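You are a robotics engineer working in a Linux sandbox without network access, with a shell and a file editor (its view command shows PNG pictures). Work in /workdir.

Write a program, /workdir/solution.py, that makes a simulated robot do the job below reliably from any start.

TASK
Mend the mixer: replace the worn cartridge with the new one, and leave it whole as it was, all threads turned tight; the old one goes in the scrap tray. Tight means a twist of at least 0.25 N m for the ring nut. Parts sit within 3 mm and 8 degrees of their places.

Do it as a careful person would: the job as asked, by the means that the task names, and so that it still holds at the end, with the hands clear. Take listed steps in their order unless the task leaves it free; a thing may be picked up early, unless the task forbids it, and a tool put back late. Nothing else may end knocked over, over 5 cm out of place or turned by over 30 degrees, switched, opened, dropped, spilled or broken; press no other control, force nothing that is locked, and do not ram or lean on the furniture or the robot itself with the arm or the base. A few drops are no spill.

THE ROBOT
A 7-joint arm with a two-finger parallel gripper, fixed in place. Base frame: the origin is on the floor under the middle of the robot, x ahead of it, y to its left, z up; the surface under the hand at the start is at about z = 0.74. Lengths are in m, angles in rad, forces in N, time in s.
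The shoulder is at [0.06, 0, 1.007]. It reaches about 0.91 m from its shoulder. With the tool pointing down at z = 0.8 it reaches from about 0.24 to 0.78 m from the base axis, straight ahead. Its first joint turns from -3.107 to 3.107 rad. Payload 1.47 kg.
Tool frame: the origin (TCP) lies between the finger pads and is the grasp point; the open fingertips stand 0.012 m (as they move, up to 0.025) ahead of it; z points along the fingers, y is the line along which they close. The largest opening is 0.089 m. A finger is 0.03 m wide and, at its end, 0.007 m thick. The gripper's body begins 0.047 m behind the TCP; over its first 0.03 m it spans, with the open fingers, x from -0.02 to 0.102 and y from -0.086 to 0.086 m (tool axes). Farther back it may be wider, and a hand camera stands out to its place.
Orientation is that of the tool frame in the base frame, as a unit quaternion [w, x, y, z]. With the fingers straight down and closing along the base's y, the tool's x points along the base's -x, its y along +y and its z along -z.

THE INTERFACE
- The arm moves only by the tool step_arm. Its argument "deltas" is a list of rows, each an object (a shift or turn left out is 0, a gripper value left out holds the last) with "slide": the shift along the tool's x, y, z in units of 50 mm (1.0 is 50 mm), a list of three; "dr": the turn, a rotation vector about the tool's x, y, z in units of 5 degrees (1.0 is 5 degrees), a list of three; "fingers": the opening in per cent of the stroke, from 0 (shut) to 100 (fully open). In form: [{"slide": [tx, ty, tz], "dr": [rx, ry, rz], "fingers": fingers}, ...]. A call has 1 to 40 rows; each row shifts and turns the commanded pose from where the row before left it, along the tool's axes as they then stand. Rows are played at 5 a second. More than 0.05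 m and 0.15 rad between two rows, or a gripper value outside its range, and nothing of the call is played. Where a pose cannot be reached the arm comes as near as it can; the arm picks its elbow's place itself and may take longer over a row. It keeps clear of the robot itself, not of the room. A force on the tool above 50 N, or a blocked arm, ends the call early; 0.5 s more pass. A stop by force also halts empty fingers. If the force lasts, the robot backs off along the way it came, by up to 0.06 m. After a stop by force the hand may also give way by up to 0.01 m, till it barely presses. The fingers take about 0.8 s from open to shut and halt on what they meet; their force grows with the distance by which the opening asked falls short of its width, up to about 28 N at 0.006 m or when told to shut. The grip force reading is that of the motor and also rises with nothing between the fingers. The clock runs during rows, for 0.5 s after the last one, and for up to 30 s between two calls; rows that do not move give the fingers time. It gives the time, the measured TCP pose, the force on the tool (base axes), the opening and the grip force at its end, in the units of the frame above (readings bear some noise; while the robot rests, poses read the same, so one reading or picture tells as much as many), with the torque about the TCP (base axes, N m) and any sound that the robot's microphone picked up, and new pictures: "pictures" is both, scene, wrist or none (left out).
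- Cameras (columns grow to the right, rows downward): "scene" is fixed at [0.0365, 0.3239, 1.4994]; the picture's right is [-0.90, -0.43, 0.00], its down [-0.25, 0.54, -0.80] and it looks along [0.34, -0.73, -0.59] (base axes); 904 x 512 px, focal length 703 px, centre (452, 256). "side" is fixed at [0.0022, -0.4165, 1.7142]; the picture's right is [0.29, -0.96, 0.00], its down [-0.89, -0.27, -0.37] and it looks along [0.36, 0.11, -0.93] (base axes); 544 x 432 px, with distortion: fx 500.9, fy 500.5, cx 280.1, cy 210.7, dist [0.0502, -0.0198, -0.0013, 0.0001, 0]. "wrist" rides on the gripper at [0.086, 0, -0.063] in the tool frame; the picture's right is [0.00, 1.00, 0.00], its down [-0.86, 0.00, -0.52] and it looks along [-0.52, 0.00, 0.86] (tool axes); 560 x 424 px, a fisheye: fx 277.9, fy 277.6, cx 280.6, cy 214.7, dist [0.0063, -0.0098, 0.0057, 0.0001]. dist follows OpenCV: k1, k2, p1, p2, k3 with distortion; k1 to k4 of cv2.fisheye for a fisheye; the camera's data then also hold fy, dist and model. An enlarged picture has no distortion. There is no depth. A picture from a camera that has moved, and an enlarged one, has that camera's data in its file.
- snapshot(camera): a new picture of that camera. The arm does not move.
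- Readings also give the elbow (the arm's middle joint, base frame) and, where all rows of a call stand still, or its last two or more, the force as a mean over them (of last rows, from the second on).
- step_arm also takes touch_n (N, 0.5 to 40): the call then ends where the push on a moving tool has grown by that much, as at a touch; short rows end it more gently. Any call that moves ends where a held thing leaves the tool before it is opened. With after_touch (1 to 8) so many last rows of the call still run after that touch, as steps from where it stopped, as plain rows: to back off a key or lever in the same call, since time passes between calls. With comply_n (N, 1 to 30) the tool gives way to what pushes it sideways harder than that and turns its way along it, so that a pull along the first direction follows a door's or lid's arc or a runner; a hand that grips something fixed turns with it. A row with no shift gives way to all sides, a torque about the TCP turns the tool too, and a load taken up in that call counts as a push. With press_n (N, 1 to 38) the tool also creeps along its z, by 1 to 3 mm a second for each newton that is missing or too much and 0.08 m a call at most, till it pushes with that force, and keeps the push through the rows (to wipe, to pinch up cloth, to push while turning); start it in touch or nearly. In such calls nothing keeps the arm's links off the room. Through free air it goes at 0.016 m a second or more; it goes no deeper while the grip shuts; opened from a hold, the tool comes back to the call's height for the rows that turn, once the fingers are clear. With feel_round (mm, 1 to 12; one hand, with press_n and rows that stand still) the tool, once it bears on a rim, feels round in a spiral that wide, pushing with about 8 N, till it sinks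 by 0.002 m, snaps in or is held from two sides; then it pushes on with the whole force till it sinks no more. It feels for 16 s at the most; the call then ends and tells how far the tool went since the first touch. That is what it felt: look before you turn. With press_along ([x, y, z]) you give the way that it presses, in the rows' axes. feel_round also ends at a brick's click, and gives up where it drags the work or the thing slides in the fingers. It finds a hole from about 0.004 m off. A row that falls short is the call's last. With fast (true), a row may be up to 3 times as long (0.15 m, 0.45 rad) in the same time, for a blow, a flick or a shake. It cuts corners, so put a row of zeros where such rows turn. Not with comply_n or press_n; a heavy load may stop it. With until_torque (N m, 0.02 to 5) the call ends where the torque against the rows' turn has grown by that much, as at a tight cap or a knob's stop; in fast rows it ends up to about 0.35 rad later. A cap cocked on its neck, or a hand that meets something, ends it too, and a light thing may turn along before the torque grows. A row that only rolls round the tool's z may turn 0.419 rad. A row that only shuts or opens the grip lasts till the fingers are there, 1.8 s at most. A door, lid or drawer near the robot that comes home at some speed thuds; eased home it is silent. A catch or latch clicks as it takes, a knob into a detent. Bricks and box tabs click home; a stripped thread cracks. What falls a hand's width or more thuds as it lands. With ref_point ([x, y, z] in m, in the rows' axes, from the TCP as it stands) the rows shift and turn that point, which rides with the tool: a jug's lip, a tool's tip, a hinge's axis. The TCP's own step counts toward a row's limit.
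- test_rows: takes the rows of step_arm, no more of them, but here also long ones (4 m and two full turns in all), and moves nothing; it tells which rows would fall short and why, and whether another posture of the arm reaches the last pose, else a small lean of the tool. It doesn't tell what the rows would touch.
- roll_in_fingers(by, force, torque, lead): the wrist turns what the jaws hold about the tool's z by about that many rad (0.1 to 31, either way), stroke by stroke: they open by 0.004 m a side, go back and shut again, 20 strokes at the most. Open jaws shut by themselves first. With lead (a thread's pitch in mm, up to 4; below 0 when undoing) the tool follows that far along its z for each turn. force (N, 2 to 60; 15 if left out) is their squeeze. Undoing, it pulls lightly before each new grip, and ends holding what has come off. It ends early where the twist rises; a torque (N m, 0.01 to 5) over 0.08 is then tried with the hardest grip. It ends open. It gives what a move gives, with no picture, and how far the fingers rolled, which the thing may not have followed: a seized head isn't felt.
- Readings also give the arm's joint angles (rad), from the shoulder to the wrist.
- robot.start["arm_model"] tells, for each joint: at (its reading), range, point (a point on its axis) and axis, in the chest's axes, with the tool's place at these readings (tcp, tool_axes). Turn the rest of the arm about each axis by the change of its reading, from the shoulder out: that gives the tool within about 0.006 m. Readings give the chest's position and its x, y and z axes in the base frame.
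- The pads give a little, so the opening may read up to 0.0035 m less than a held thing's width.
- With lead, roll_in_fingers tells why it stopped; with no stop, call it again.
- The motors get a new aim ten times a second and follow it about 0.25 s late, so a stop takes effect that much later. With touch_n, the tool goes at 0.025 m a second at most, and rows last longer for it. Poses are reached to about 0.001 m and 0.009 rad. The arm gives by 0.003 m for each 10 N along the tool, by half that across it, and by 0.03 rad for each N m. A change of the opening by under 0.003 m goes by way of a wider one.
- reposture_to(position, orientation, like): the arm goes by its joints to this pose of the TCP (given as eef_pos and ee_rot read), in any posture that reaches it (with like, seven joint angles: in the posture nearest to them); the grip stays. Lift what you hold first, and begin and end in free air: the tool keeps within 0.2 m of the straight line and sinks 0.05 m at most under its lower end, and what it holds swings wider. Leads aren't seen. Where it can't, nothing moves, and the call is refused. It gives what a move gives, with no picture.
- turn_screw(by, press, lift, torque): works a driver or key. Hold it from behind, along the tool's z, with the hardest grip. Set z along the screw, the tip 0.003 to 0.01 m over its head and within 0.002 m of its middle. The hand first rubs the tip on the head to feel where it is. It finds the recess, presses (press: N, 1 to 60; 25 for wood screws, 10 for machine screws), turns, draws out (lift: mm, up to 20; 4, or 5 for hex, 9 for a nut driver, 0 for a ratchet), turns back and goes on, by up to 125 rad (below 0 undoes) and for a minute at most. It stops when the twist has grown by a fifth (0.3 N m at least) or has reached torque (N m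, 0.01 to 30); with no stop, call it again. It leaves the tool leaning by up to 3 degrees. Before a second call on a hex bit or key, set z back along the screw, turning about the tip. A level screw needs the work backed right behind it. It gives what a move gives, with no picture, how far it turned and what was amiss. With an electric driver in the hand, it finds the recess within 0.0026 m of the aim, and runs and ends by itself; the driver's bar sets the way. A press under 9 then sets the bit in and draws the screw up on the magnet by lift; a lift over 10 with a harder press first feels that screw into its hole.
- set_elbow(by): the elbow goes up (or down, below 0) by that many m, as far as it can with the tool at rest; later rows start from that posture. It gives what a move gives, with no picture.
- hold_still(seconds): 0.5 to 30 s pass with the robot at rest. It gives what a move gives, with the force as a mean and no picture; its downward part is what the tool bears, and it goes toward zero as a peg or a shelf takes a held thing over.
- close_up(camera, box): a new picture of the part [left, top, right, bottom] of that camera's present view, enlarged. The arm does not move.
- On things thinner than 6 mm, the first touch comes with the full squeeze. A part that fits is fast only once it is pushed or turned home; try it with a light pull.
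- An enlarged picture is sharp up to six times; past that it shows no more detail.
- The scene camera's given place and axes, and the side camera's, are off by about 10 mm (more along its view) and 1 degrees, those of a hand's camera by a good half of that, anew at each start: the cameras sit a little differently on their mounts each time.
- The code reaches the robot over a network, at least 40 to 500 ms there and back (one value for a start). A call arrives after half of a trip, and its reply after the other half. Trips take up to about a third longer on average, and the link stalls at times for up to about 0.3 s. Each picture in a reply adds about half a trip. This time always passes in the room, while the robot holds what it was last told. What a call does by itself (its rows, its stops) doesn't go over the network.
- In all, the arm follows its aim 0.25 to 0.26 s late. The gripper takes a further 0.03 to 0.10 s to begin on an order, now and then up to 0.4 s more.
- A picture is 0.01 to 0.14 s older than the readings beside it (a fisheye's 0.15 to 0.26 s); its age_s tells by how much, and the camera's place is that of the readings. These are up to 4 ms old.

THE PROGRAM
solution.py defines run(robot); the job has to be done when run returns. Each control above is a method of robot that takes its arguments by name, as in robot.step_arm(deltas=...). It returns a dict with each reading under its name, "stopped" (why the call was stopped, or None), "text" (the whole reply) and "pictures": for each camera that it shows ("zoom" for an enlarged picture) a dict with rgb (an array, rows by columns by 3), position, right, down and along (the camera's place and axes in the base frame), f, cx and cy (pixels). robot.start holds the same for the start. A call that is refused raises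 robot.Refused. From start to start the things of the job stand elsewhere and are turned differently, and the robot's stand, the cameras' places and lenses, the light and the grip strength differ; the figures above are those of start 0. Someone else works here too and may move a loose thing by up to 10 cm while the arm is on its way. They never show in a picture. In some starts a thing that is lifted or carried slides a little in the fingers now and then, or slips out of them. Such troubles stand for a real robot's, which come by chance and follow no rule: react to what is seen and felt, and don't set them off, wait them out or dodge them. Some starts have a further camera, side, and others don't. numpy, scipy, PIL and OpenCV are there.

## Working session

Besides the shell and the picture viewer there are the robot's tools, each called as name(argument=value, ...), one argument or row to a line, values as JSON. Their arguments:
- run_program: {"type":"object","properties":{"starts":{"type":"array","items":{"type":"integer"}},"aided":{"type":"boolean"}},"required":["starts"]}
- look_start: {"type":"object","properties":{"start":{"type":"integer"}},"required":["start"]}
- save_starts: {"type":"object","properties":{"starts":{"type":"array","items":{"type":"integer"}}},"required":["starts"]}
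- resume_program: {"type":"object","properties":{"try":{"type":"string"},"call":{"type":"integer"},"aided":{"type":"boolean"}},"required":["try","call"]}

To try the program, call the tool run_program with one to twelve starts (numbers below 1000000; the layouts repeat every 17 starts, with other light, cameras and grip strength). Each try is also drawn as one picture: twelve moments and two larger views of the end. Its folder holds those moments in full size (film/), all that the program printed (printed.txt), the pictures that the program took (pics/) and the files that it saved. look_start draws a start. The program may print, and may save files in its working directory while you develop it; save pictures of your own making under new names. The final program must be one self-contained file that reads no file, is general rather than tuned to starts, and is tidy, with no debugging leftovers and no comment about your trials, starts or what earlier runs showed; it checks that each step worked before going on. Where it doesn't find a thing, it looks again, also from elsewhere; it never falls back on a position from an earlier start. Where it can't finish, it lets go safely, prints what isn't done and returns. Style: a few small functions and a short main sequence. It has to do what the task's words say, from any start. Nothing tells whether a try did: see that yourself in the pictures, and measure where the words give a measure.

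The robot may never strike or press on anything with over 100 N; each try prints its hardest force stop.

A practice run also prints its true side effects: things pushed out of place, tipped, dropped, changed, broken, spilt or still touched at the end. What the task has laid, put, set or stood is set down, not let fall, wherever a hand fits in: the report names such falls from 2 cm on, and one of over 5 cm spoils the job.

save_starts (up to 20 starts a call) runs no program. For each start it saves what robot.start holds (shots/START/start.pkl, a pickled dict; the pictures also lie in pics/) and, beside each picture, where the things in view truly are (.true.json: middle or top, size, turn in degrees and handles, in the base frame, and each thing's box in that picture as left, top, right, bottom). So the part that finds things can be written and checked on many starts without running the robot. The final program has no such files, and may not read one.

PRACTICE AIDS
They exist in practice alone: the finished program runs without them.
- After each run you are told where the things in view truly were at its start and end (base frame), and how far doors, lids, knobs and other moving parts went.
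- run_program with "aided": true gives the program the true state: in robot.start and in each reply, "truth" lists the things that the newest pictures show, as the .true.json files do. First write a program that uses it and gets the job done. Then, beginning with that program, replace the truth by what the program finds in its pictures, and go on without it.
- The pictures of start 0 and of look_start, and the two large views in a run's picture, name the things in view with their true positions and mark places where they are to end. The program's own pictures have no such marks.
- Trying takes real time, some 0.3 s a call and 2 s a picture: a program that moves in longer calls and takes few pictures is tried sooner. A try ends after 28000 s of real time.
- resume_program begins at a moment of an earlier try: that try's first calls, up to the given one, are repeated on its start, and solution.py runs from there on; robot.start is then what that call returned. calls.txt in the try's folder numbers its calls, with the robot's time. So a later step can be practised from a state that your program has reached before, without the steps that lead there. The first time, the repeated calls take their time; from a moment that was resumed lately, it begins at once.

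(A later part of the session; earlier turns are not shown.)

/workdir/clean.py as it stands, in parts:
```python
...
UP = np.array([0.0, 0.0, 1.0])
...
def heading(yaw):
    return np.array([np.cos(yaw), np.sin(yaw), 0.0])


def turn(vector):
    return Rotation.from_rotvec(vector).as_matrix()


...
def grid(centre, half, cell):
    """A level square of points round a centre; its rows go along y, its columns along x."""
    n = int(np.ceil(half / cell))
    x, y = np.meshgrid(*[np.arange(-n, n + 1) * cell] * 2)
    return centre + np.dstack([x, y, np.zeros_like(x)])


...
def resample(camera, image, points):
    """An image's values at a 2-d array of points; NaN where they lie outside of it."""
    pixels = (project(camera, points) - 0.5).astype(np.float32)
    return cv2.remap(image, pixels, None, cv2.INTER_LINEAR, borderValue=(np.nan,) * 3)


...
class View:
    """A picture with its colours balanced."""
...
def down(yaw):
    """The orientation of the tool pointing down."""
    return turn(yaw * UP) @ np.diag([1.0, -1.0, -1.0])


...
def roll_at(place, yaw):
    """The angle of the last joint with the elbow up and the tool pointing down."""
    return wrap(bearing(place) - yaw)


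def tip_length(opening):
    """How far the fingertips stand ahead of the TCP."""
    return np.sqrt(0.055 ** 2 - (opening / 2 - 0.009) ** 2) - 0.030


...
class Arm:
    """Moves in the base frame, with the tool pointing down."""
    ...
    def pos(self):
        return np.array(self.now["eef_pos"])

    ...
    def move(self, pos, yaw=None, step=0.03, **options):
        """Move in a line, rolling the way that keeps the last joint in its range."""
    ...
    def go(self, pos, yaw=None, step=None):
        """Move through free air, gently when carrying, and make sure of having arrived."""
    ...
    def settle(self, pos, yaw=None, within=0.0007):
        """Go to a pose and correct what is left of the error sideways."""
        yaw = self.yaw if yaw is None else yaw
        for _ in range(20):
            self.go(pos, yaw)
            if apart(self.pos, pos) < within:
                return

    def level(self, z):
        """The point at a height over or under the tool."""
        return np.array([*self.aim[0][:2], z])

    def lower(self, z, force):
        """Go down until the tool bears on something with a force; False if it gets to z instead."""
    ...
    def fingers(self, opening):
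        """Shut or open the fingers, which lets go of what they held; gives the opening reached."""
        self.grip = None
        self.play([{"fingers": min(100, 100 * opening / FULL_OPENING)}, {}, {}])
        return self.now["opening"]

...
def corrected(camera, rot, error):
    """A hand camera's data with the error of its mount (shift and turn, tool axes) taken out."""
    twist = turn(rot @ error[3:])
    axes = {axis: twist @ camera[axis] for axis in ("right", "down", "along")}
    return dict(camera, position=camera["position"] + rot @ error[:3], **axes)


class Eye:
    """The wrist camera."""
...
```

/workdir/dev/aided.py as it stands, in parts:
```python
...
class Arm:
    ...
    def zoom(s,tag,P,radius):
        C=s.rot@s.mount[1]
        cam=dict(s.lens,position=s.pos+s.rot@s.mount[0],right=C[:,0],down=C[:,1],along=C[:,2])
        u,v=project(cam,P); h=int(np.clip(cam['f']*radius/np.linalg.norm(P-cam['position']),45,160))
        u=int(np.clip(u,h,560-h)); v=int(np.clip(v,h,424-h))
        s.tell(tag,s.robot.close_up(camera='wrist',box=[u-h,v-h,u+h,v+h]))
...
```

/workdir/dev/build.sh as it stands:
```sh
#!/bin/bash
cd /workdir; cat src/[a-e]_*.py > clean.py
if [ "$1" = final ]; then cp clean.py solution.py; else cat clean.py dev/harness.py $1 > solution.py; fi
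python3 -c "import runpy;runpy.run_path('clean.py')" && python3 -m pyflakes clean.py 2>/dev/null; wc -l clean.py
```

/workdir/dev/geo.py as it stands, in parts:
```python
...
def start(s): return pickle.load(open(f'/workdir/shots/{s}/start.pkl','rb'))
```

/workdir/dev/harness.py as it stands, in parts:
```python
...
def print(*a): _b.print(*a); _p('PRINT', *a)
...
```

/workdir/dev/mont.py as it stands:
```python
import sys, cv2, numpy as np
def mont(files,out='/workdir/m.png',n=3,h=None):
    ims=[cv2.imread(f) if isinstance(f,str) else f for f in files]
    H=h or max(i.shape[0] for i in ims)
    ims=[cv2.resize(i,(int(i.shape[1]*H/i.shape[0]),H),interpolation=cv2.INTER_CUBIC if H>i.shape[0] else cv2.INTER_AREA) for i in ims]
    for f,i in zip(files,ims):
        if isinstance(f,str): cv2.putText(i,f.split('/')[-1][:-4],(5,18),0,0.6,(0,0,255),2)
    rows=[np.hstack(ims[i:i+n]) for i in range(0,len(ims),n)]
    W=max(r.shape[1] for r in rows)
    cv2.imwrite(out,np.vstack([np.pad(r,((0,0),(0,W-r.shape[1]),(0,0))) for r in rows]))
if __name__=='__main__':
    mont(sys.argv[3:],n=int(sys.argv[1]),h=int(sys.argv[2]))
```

View /workdir/m.png

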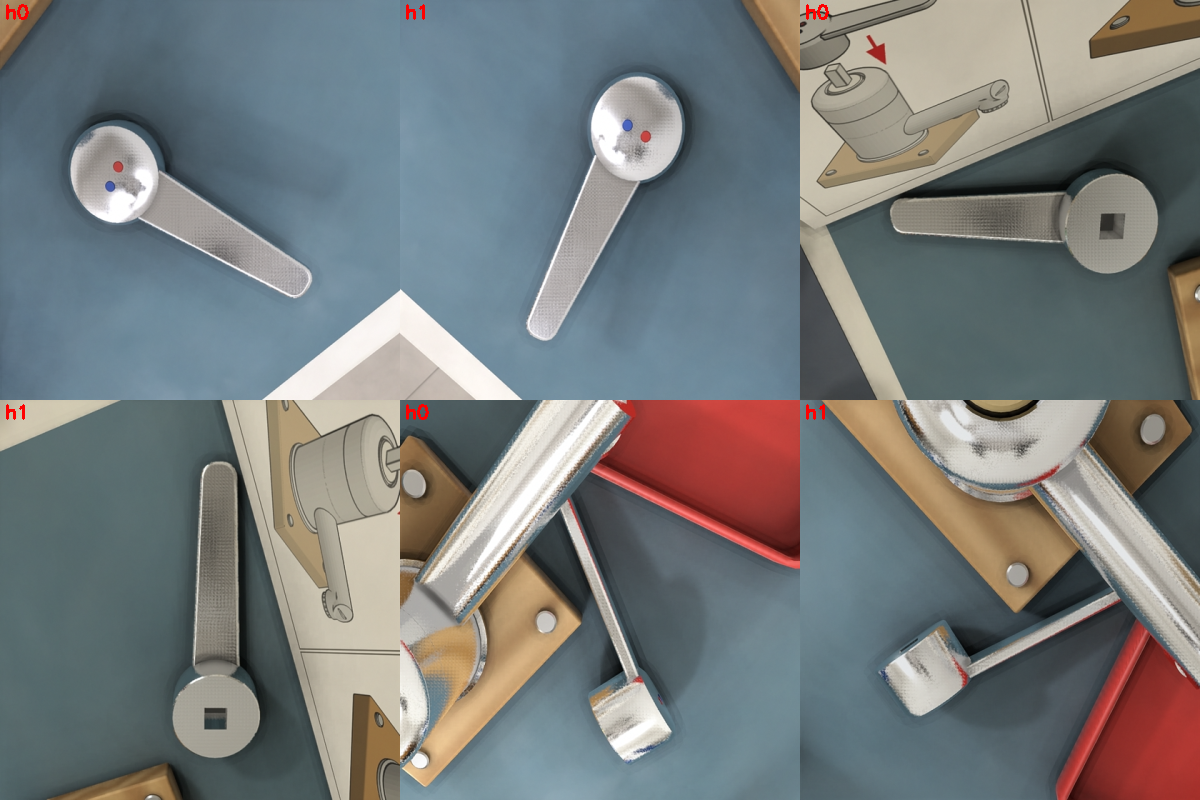

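```bash
cd /workdir && cat runs/034_start242/pics/090_zoom.json | head -c 900; echo; cat > dev/lib.py <<'E'
import json, glob, os, sys
exec(open('/workdir/clean.py').read())
from PIL import Image
np.set_printoptions(precision=4, suppress=True, linewidth=200)
def eye_of(run):
    e = json.loads([l for l in open(f'/workdir/runs/{run}/log.txt') if l.startswith('EYE')][-1][4:])
    return np.array(e[0]), np.array(e[1]), np.array(e[2]), e[3]
_TOOL = np.array([[0, 1, 0], [-0.857, 0, -0.515], [-0.515, 0, 0.857]])
def load(path, base):
    c = json.load(open(path[:-4] + '.json')); c = {k: np.array(v) if isinstance(v, list) else v for k, v in c.items()}
    c['rgb'] = np.array(Image.open(path).convert('RGB'))
    err, white, M, Y = eye_of(base)
    r = c['right']; yaw = np.arctan2(r[1], r[0]) + np.pi / 2
    if 'zoom' in path:
        ws = sorted(glob.glob(os.path.dirname(path) + '/*wrist.json'))
    return View(corrected(c, down(yaw), err), white)
def plan(view, centre, yaw, h, half=0.07, cell=0.0004):
    pts = grid(np.zeros(3), half, cell) @ turn(-yaw * UP) + centre + h * UP
    im = np.nan_to_num(resample(view.camera, view.rgb, pts))[::-1].astype(np.uint8).copy()
    n = len(im) // 2
    for k in range(-7, 8):
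        for j in range(-7, 8): cv2.circle(im, (int(n + k * 0.01 / cell), int(n + j * 0.01 / cell)), 2 if k == j == 0 else 1, (0, 255, 0), -1)
    return im
E
cat > /tmp/g1.py <<'E'
exec(open('/workdir/dev/lib.py').read())
ims=[]
for run,base,c,yaw,tilt in (('034_start242','033_start242',(0.342,0.344),-56,90),('036_start241','033_start241',(0.266,0.65),40,90),('038_start219','024_start219',(0.253,0.572),162,175)):
    for f in sorted(glob.glob(f'runs/{run}/pics/*zoom.png'))[-2:]:
        v=load(f,base); y=np.radians(yaw)
        ims.append(plan(v,np.array([*c,0.74]),y,0.028 if tilt==90 else 0.029))
cv2.imwrite('m.png',np.vstack([np.hstack(ims[0::2]),np.hstack(ims[1::2])])[...,::-1])
E
python3 /tmp/g1.py
```

```text
{"position": [0.3062, 0.3723, 0.9928], "right": [0.6373, 0.7706, -0.003], "down": [0.6611, -0.5447, 0.5161], "along": [0.3961, -0.3309, -0.8565], "f": 949.6, "cx": 278.0, "cy": 665.2, "age_s": 0.221}
```

View /workdir/m.png

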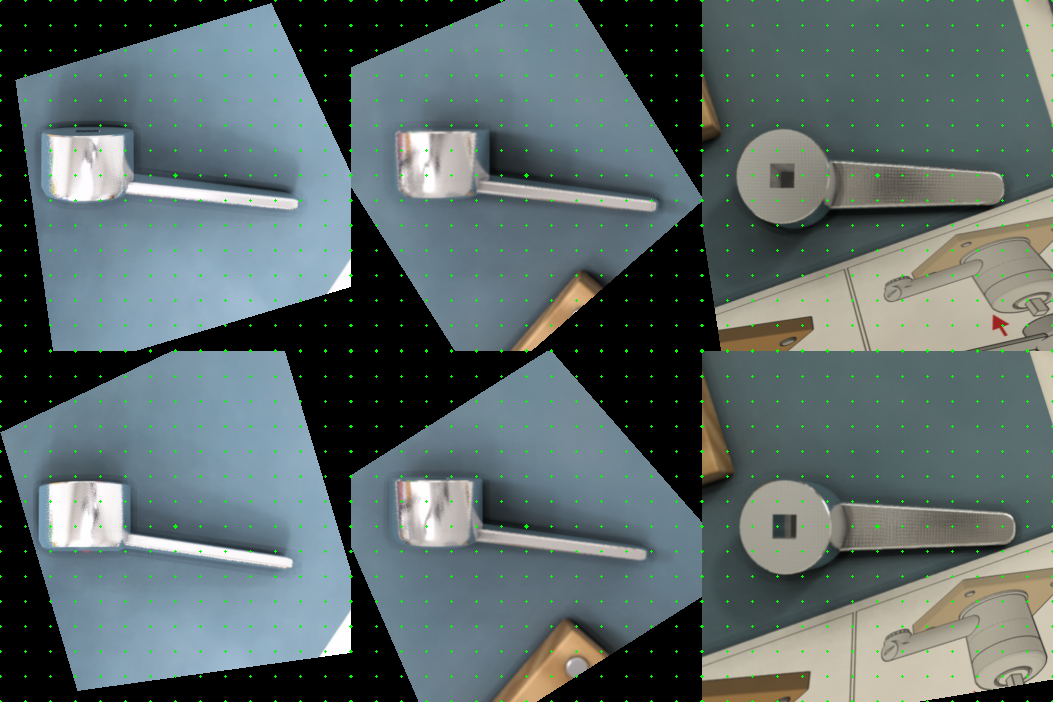

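```bash
cd /workdir && ls runs/033_start248/film | head -20; python3 dev/mont.py 2 430 start0/pics/000_scene.png $(ls runs/033_start248/pics/*scene.png | head -1) $(ls runs/033_start248/film/* | tail -1) $(ls runs/033_start247/film/* | tail -1)
```

```text
00_0s.png
01_25s.png
02_73s.png
03_110s.png
04_142s.png
05_214s.png
06_265s.png
07_364s.png
08_457s.png
09_564s.png
10_774s.png
11_858s.png
```

View /workdir/m.png

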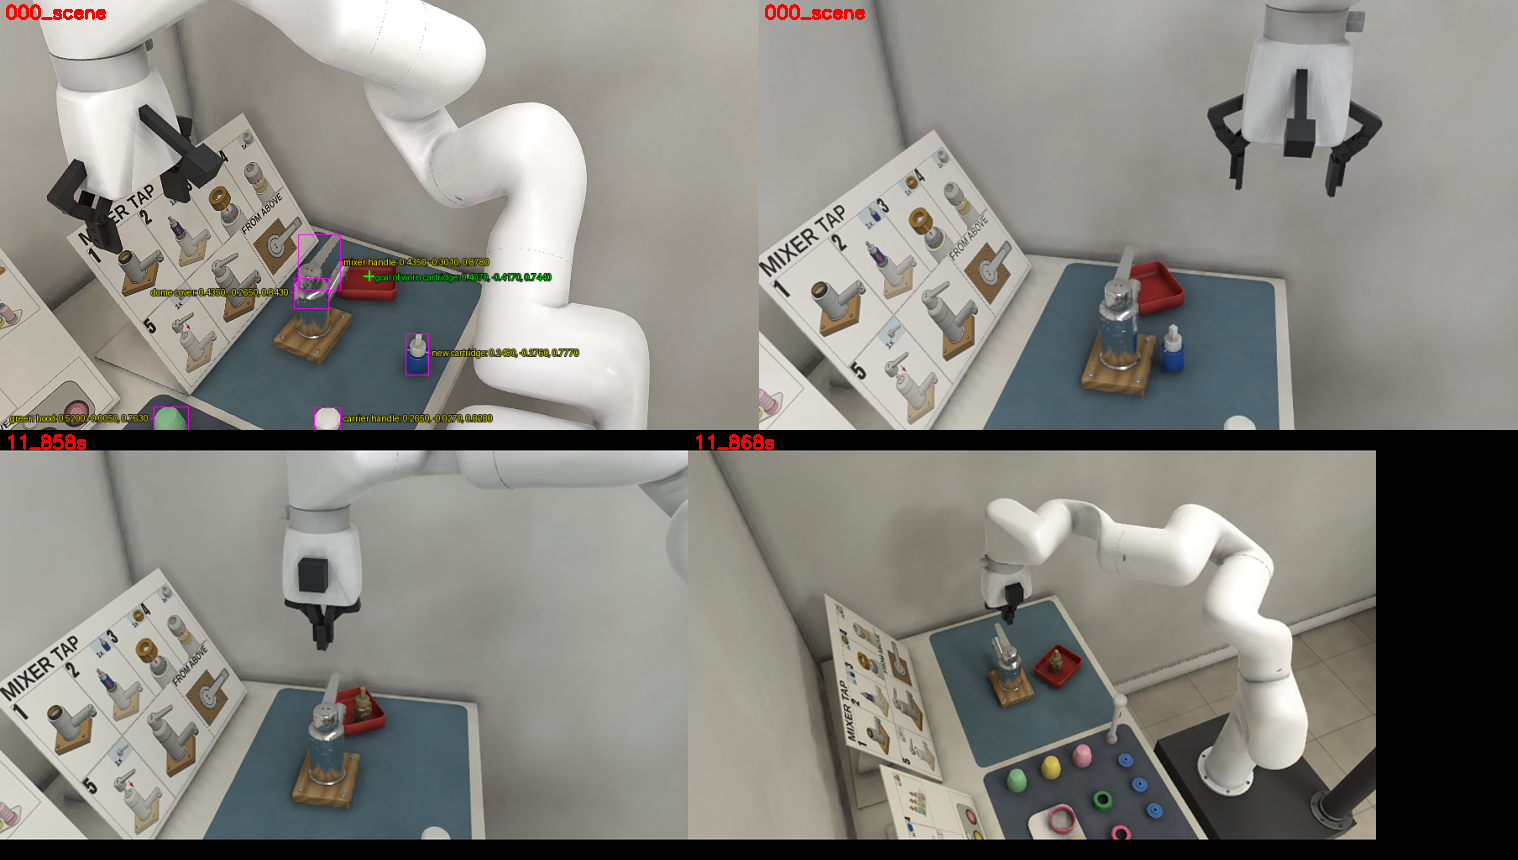

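```bash
cd /workdir && cat > dev/x_tip.py <<'E'

CASE = 'side'
def _run(robot):
    robot.start['pictures'] = robot.snapshot(camera='wrist')['pictures']
    arm = Arm(robot); eye = Eye(arm)
    def state():
        robot.snapshot(camera='wrist'); t = _truth['mixer handle']; print(t['centre'], t['yaw'], t['tilt']); return np.array(t['centre']), np.radians(t['yaw']), t['tilt']
    c, y, tilt = state()
    hub = c - 0.036 * heading(y); hub[2] = 0.74
    if CASE == 'side':
        d = heading(y + np.pi / 2); edge = hub + 0.0175 * d; top = 0.0375
    else:
        d = heading(y + np.pi / 2) * SIGN; edge = hub + 0.019 * d; top = 0.029
    yaw = np.arctan2(d[1], d[0]) + np.pi / 2
    if abs(roll_at(hub, yaw)) > 1.6: yaw += np.pi
    arm.fingers(0)
    p = edge + 0.001 * d + (top + tip_length(0)) * UP
    arm.go(p + 0.12 * UP, yaw); arm.settle(p + 0.01 * UP); print(arm.lower(p[2] - 0.005, 3), arm.pos - p)
    for k in range(6):
        arm.move(arm.aim[0] + 0.006 * d, step=0.0015, press_n=3); print(np.round([(arm.pos - p) @ d, arm.pos[2] - p[2]], 4), arm.now['force'], arm.now.get('heard'))
        state()
    arm.go(arm.level(0.95)); state()
SIGN = 1
E
dev/build.sh dev/x_tip.py
```

```text
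977 clean.py
```

resume_program(
  try="034_start242",
  call=72,
  aided=true,
)

```text
start 242: the program ran to its end; ended at 146 s after 24 calls; force stops 0; side effects: none; picture: runs/040_start242/film.png
truly, at the start (base frame, m): new cartridge middle [0.241, 0.375, 0.777], turned -15.0 degrees; dome cover middle [0.365, 0.485, 0.843], turned 0.0 degrees; mixer handle middle [0.401, 0.485, 0.878], turned 0.0 degrees; scrap top [0.554, 0.442, 0.744], turned -178.0 degrees; carrier handle middle [0.127, 0.315, 0.828], turned 0.0 degrees
truly, at the end (base frame, m): new cartridge middle [0.241, 0.375, 0.777], turned -15.0 degrees; ring nut middle [0.365, 0.485, 0.837], turned 0.0 degrees; dome cover middle [0.365, 0.485, 0.843], turned 0.0 degrees; mixer handle middle [0.386, 0.349, 0.758], turned -67.0 degrees; worn cartridge middle [0.365, 0.485, 0.84], turned 0.0 degrees; scrap top [0.554, 0.442, 0.744], turned -178.0 degrees; scrap tray middle [0.554, 0.442, 0.754], turned -178.0 degrees; carrier handle middle [0.127, 0.315, 0.828], turned 0.0 degrees; tap leaflet middle [0.376, 0.714, 0.873], turned -5.0 degrees; pink hood middle [0.105, 0.405, 0.763], turned 0.0 degrees; yellow hood middle [0.105, 0.485, 0.763], turned 0.0 degrees; green hood middle [0.105, 0.57, 0.763], turned 0.0 degrees; vent insert middle [0.057, 0.315, 0.749], turned 0.0 degrees
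[0.386, 0.349, 0.758] -67.0 0
True [-0.0004  0.0021  0.0109]
[0.0065 0.011 ] [-0.9, -0.7, 2.3] None
[0.386, 0.349, 0.758] -67.0 0
[0.012  0.0109] [-2.4, -0.9, 3.6] None
[0.386, 0.349, 0.758] -67.0 0
[0.0187 0.011 ] [-2.3, -1.0, 2.0] None
[0.386, 0.349, 0.758] -67.0 0
[0.0249 0.0103] [-0.4, -2.1, 2.7] None
[0.386, 0.349, 0.758] -67.0 0
[0.0305 0.0101] [-0.9, -0.5, 3.2] None
[0.386, 0.349, 0.758] -67.0 0
[0.0369 0.0093] [0.4, 0.5, 0.4] None
[0.386, 0.349, 0.758] -67.0 0
[0.386, 0.349, 0.758] -67.0 0
```

```bash
cd /workdir && sed -i "s/^CASE = .*/CASE = 'over'/" dev/x_tip.py && dev/build.sh dev/x_tip.py; tail -1 runs/038_start219/calls.txt
```

```text
977 clean.py
69 108.9 s close_up
```

resume_program(
  try="038_start219",
  call=69,
  aided=true,
)

```text
start 219: the program ran to its end; ended at 139 s after 25 calls; force stops 0; side effects: none; picture: runs/041_start219/film.png
truly, at the start (base frame, m): new cartridge middle [0.532, 0.41, 0.777], turned 115.0 degrees; dome cover middle [0.365, 0.485, 0.843], turned 0.0 degrees; mixer handle middle [0.401, 0.485, 0.878], turned 0.0 degrees; scrap top [0.326, 0.332, 0.744], turned 139.0 degrees; carrier handle middle [0.127, 0.315, 0.828], turned 0.0 degrees; green collar middle [-0.01, 0.41, 0.749], turned 0.0 degrees; pink hood middle [0.105, 0.405, 0.763], turned 0.0 degrees; vent insert middle [-0.009, 0.315, 0.749], turned 0.0 degrees; vent insert middle [0.057, 0.315, 0.749], turned 0.0 degrees; vent insert middle [-0.075, 0.315, 0.749], turned 0.0 degrees; pink collar middle [-0.095, 0.41, 0.749], turned 0.0 degrees; yellow hood middle [0.105, 0.485, 0.763], turned 0.0 degrees; bottle teat middle [-0.164, 0.315, 0.758], turned 0.0 degrees; yellow collar middle [-0.18, 0.41, 0.749], turned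 0.0 degrees; bottle carrier middle [-0.095, 0.533, 0.753], turned 0.0 degrees; green hood middle [0.105, 0.57, 0.763], turned 0.0 degrees
truly, at the end (base frame, m): new cartridge middle [0.532, 0.41, 0.777], turned 115.0 degrees; ring nut middle [0.365, 0.485, 0.837], turned -1.0 degrees; dome cover middle [0.365, 0.485, 0.843], turned 0.0 degrees; mixer handle middle [0.253, 0.575, 0.753], turned 164.0 degrees; worn cartridge middle [0.365, 0.485, 0.84], turned 0.0 degrees; scrap top [0.326, 0.332, 0.744], turned 139.0 degrees; tap leaflet middle [0.374, 0.699, 0.873], turned 2.0 degrees; yellow hood middle [0.105, 0.485, 0.763], turned 0.0 degrees; green hood middle [0.105, 0.57, 0.763], turned 0.0 degrees; pink hood middle [0.105, 0.405, 0.763], turned 0.0 degrees; carrier handle middle [0.127, 0.315, 0.828], turned 0.0 degrees; scrap tray middle [0.326, 0.332, 0.754], turned 139.0 degrees; vent insert middle [0.057, 0.315, 0.749], turned 0.0 degrees; green collar middle [-0.01, 0.41, 0.749], turned 0.0 degrees; vent insert middle [-0.009, 0.315, 0.749], turned 0.0 degrees; bottle carrier middle [-0.095, 0.533, 0.753], turned 0.0 degrees
[0.253, 0.572, 0.753] 162.0 175
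True [-0.0007  0.0014 -0.0018]
[ 0.0049 -0.0026] [1.3, 1.8, 3.5] None
[0.253, 0.575, 0.753] 164.0 175
[ 0.0071 -0.0012] [3.2, 7.4, 3.2] None
[0.253, 0.575, 0.753] 164.0 175
[ 0.0139 -0.0007] [3.4, 8.9, 2.7] None
[0.253, 0.575, 0.753] 164.0 175
[ 0.017  -0.0003] [6.3, 15.5, 2.1] None
[0.253, 0.575, 0.753] 164.0 175
[ 0.0195 -0.0003] [9.9, 21.7, 3.2] None
[0.253, 0.575, 0.753] 164.0 175
[ 0.0221 -0.0003] [13.2, 27.9, 2.7] None
[0.253, 0.575, 0.753] 164.0 175
[0.253, 0.575, 0.753] 164.0 175
```

```bash
cd /workdir && cat src/a_head.py src/b_vision.py
```

```text
"""Replace the cartridge of a mixer tap.

Handle, dome and ring nut come off and are parked on the mat, the worn cartridge goes
into the scrap tray, the new one goes in, and the parts go back on in reverse order.
Lengths are in m and angles in rad; a yaw is the heading of a thing's (or the tool's) x.
"""
import re
from collections import namedtuple

import cv2
import numpy as np
from scipy.optimize import least_squares
from scipy.spatial.transform import Rotation

UP = np.array([0.0, 0.0, 1.0])
TRIES = 6


class Setback(Exception):
    """Something did not work; the step may be tried again."""


def wrap(angle):
    return (angle + np.pi) % (2 * np.pi) - np.pi


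def heading(yaw):
    return np.array([np.cos(yaw), np.sin(yaw), 0.0])


def turn(vector):
    return Rotation.from_rotvec(vector).as_matrix()


def apart(a, b):
    """Distance on the table's plane."""
    return np.linalg.norm((np.asarray(a) - b)[..., :2], axis=-1)


# ---------------------------------------------------------------- pictures

ANY = (-9, 9)
COLOURS = {  # bounds on the logarithms of red / blue, green / the other two, and brightness
    "mat": ((-0.46, -0.16), (0.005, 0.13), (-1.5, -0.2)),
    "wood": ((0.28, 0.95), (-0.16, 0.19), ANY),
    "brass": ((0.7, 9), (0.2, 9), (-1.0, 9)),
    "gleam": ((0.15, 9), (0.065, 9), (-0.1, 9)),  # brass that mirrors a lamp
    "red": ((0.17, 9), (-9, -0.09), ANY),
    "blue": ((-9, -0.45), (-9, 0.06), ANY),
    "indigo": ((-9, -0.15), (-9, -0.035), ANY),
    "silver": ((-0.13, 0.2), (-0.06, 0.06), (-0.6, 9)),
}
SOFTNESS = (0.025, 0.01, 0.08)
MAT_RGB = np.array([0.42, 0.51, 0.56])  # as a share of white

# An outline is a level box with rounded corners (a circle by default) that has its colours
# inside, or with sign -1 outside. A pattern is a thing's outlines, the width of the cells
# in which it is sought, and the turn after which it looks the same (0 if it is round).
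Outline = namedtuple("Outline", "colours height radius box offset sign", defaults=((0, 0), (0, 0), 1))
Pattern = namedtuple("Pattern", "outlines cell period least_score")
Found = namedtuple("Found", "score place yaw")

BOARD = Pattern((Outline("wood", 0.012, 0.047), Outline("mat", 0.012, 0.052, sign=-1)), 0.008, 0, 0.36)
DOT_HEIGHT = 0.0276
DOTS = Pattern((Outline("red", DOT_HEIGHT, 0.0017, offset=(0, 0.004)),
                Outline("indigo", DOT_HEIGHT, 0.0017, offset=(0, -0.004))), 0.0008, 2 * np.pi, 0.55)
DOME_TOP = Pattern((Outline("silver", 0.0295, 0.014, sign=-1),
                    Outline("silver", 0.023, 0.0255)), 0.0012, 0, 0.5)
NUT_TOP = Pattern((Outline("brass gleam", 0.017, 0.013, sign=-1),
                   Outline("brass gleam", 0.017, 0.024)), 0.0012, 0, 0.5)
NEW_BODY = Pattern((Outline("blue", 0.002, 0.0175), Outline("silver", 0.040, 0.012),
                    Outline("silver", 0.057, 0.012)), 0.0012, 0, 0.27)
WORN_BODY = Pattern((Outline("wood", 0.002, 0.0175), Outline("wood", 0.040, 0.0175)), 0.0012, 0, 0.3)
TRAY_RIM = Pattern((Outline("red", 0.028, 0.01, box=(0.035, 0.045)),), 0.002, np.pi, 0.4)


def grid(centre, half, cell):
    """A level square of points round a centre; its rows go along y, its columns along x."""
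    n = int(np.ceil(half / cell))
    x, y = np.meshgrid(*[np.arange(-n, n + 1) * cell] * 2)
    return centre + np.dstack([x, y, np.zeros_like(x)])


def project(camera, points):
    """The pixels at which a camera shows points of the base frame."""
    x, y, z = ((points - camera["position"]) @ camera[axis] for axis in ("right", "down", "along"))
    k = camera.get("dist")
    if camera.get("model") == "fisheye":
        r = np.hypot(x, y) + 1e-9
        angle = np.arctan2(r, z)
        scale = angle * np.polyval([*k[3::-1], 1], angle ** 2) / r
    else:
        scale = 1 / np.maximum(z, 1e-3)
        if k is not None:
            scale = scale * np.polyval([k[1], k[0], 1], np.minimum((x * x + y * y) * scale ** 2, 1))
    return np.stack([camera["cx"] + camera["f"] * x * scale,
                     camera["cy"] + camera.get("fy", camera["f"]) * y * scale], -1)


def resample(camera, image, points):
    """An image's values at a 2-d array of points; NaN where they lie outside of it."""
    pixels = (project(camera, points) - 0.5).astype(np.float32)
    return cv2.remap(image, pixels, None, cv2.INTER_LINEAR, borderValue=(np.nan,) * 3)


def brightest_white(rgb):
    """The colour of the picture's brightest fifth, which is taken to be white."""
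    pixels = rgb[::3, ::3].reshape(-1, 3).astype(float)
    pixels = pixels[pixels.max(1) < 250]
    level = pixels.min(1)
    return np.median(pixels[level >= np.percentile(level, 80)], 0)


class View:
    """A picture with its colours balanced."""

    def __init__(self, camera, white=None):
        self.camera = camera
        self.rgb = cv2.GaussianBlur(camera["rgb"].astype(np.float32), (0, 0), 0.8)
        white = brightest_white(camera["rgb"]) if white is None else white
        r, g, b = np.log(self.rgb / white + 0.03).astype(np.float32).transpose(2, 0, 1)
        self.tones = np.dstack([r - b, g - (r + b) / 2, (r + g + b) / 3])

    def shows(self, colours, points):
        """How well each point has one of the named colours, from 0 to 1; 0 outside the picture."""
        tones = resample(self.camera, self.tones, points)[:, :, None]
        low, high = np.moveaxis([COLOURS[name] for name in colours.split()], -1, 0)
        inside = (np.minimum(tones - low, high - tones) / SOFTNESS).min(-1).max(-1)
        return np.nan_to_num(0.5 + 0.5 * np.tanh(inside / 2)).astype(np.float32)

    def match(self, pattern, near, reach, cell, soft, yaws, allowed):
        """The best fit of a pattern whose foot stands level with near and within reach of it."""
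        size = max(np.hypot(*o.box) + np.hypot(*o.offset) + o.radius for o in pattern.outlines) + 3 * soft
        places, patch = grid(near, reach, cell), grid(np.zeros(3), size, cell)
        half = (len(places) + len(patch) - 2.5) / 2 * cell
        plans = [self.shows(o.colours, grid(near + o.height * UP, half, cell)) for o in pattern.outlines]
        best, mask = Found(0, near, 0), allowed(places)
        for yaw in yaws:
            local = (patch @ turn(yaw * UP))[..., :2]
            fits = [cv2.matchTemplate(plan, edge_filter(o, local, soft), cv2.TM_CCORR)
                    for o, plan in zip(pattern.outlines, plans)]
            scores = mask * np.prod(np.maximum(fits, 0), 0) ** (1 / len(fits))
            if scores.max() > best.score:
                best = Found(scores.max(), places.reshape(-1, 3)[scores.argmax()], yaw)
        return best

    def find(self, pattern, near, reach, allowed=lambda places: 1):
        """Where a pattern is, sought first roughly and then finely; None if it is not there."""
        cell, steps = pattern.cell, 24
        yaws = np.arange(steps) * pattern.period / steps if pattern.period else [0]
        rough = self.match(pattern, near, reach, cell, 1.5 * cell, yaws, allowed)
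        if rough.score < pattern.least_score:
            return None
        yaws = rough.yaw + np.linspace(-1, 1, 41) * pattern.period / steps if pattern.period else [0]
        fine = self.match(pattern, rough.place, 2 * cell, cell / 8, cell, yaws, allowed)
        return fine._replace(score=rough.score)


def box_distance(points, half):
    """Signed distance of 2-d points from the edge of a box round the origin."""
    beyond = np.abs(points) - half
    return np.linalg.norm(np.maximum(beyond, 0), axis=-1) + np.minimum(beyond.max(-1), 0)


def edge_filter(outline, points, soft):
    """Weights that give the mean just inside an outline less the mean just outside it."""
    depth = outline.sign * (outline.radius - box_distance(points - outline.offset, outline.box)) / soft
    weights = depth * np.exp(-depth ** 2 / 2)
    inner, outer = np.maximum(weights, 0), np.maximum(-weights, 0)
    return (inner / inner.sum() - outer / outer.sum()).astype(np.float32)


def cartridge_yaw(view, foot):
    """The heading of the two white marks on the new cartridge's shoulder; None if none shows."""
    angles = np.radians(np.arange(360))
    ring = np.array([[foot + r * heading(a) + 0.040 * UP for a in angles] for r in (0.0140, 0.0148, 0.0156)])
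    blue = view.shows("blue", ring).mean(0)
    blue = np.mean([np.roll(blue, shift) for shift in range(-4, 5)], 0)
    marks = np.maximum(np.minimum(np.roll(blue, 12), np.roll(blue, -12)) - blue, 0).reshape(2, 180).sum(0)
    weights = marks * (np.abs(wrap(2 * (angles[:180] - angles[marks.argmax()]))) < 0.3)
    return np.angle(weights @ np.exp(2j * angles[:180])) / 2 if marks.max() > 0.2 else None
```

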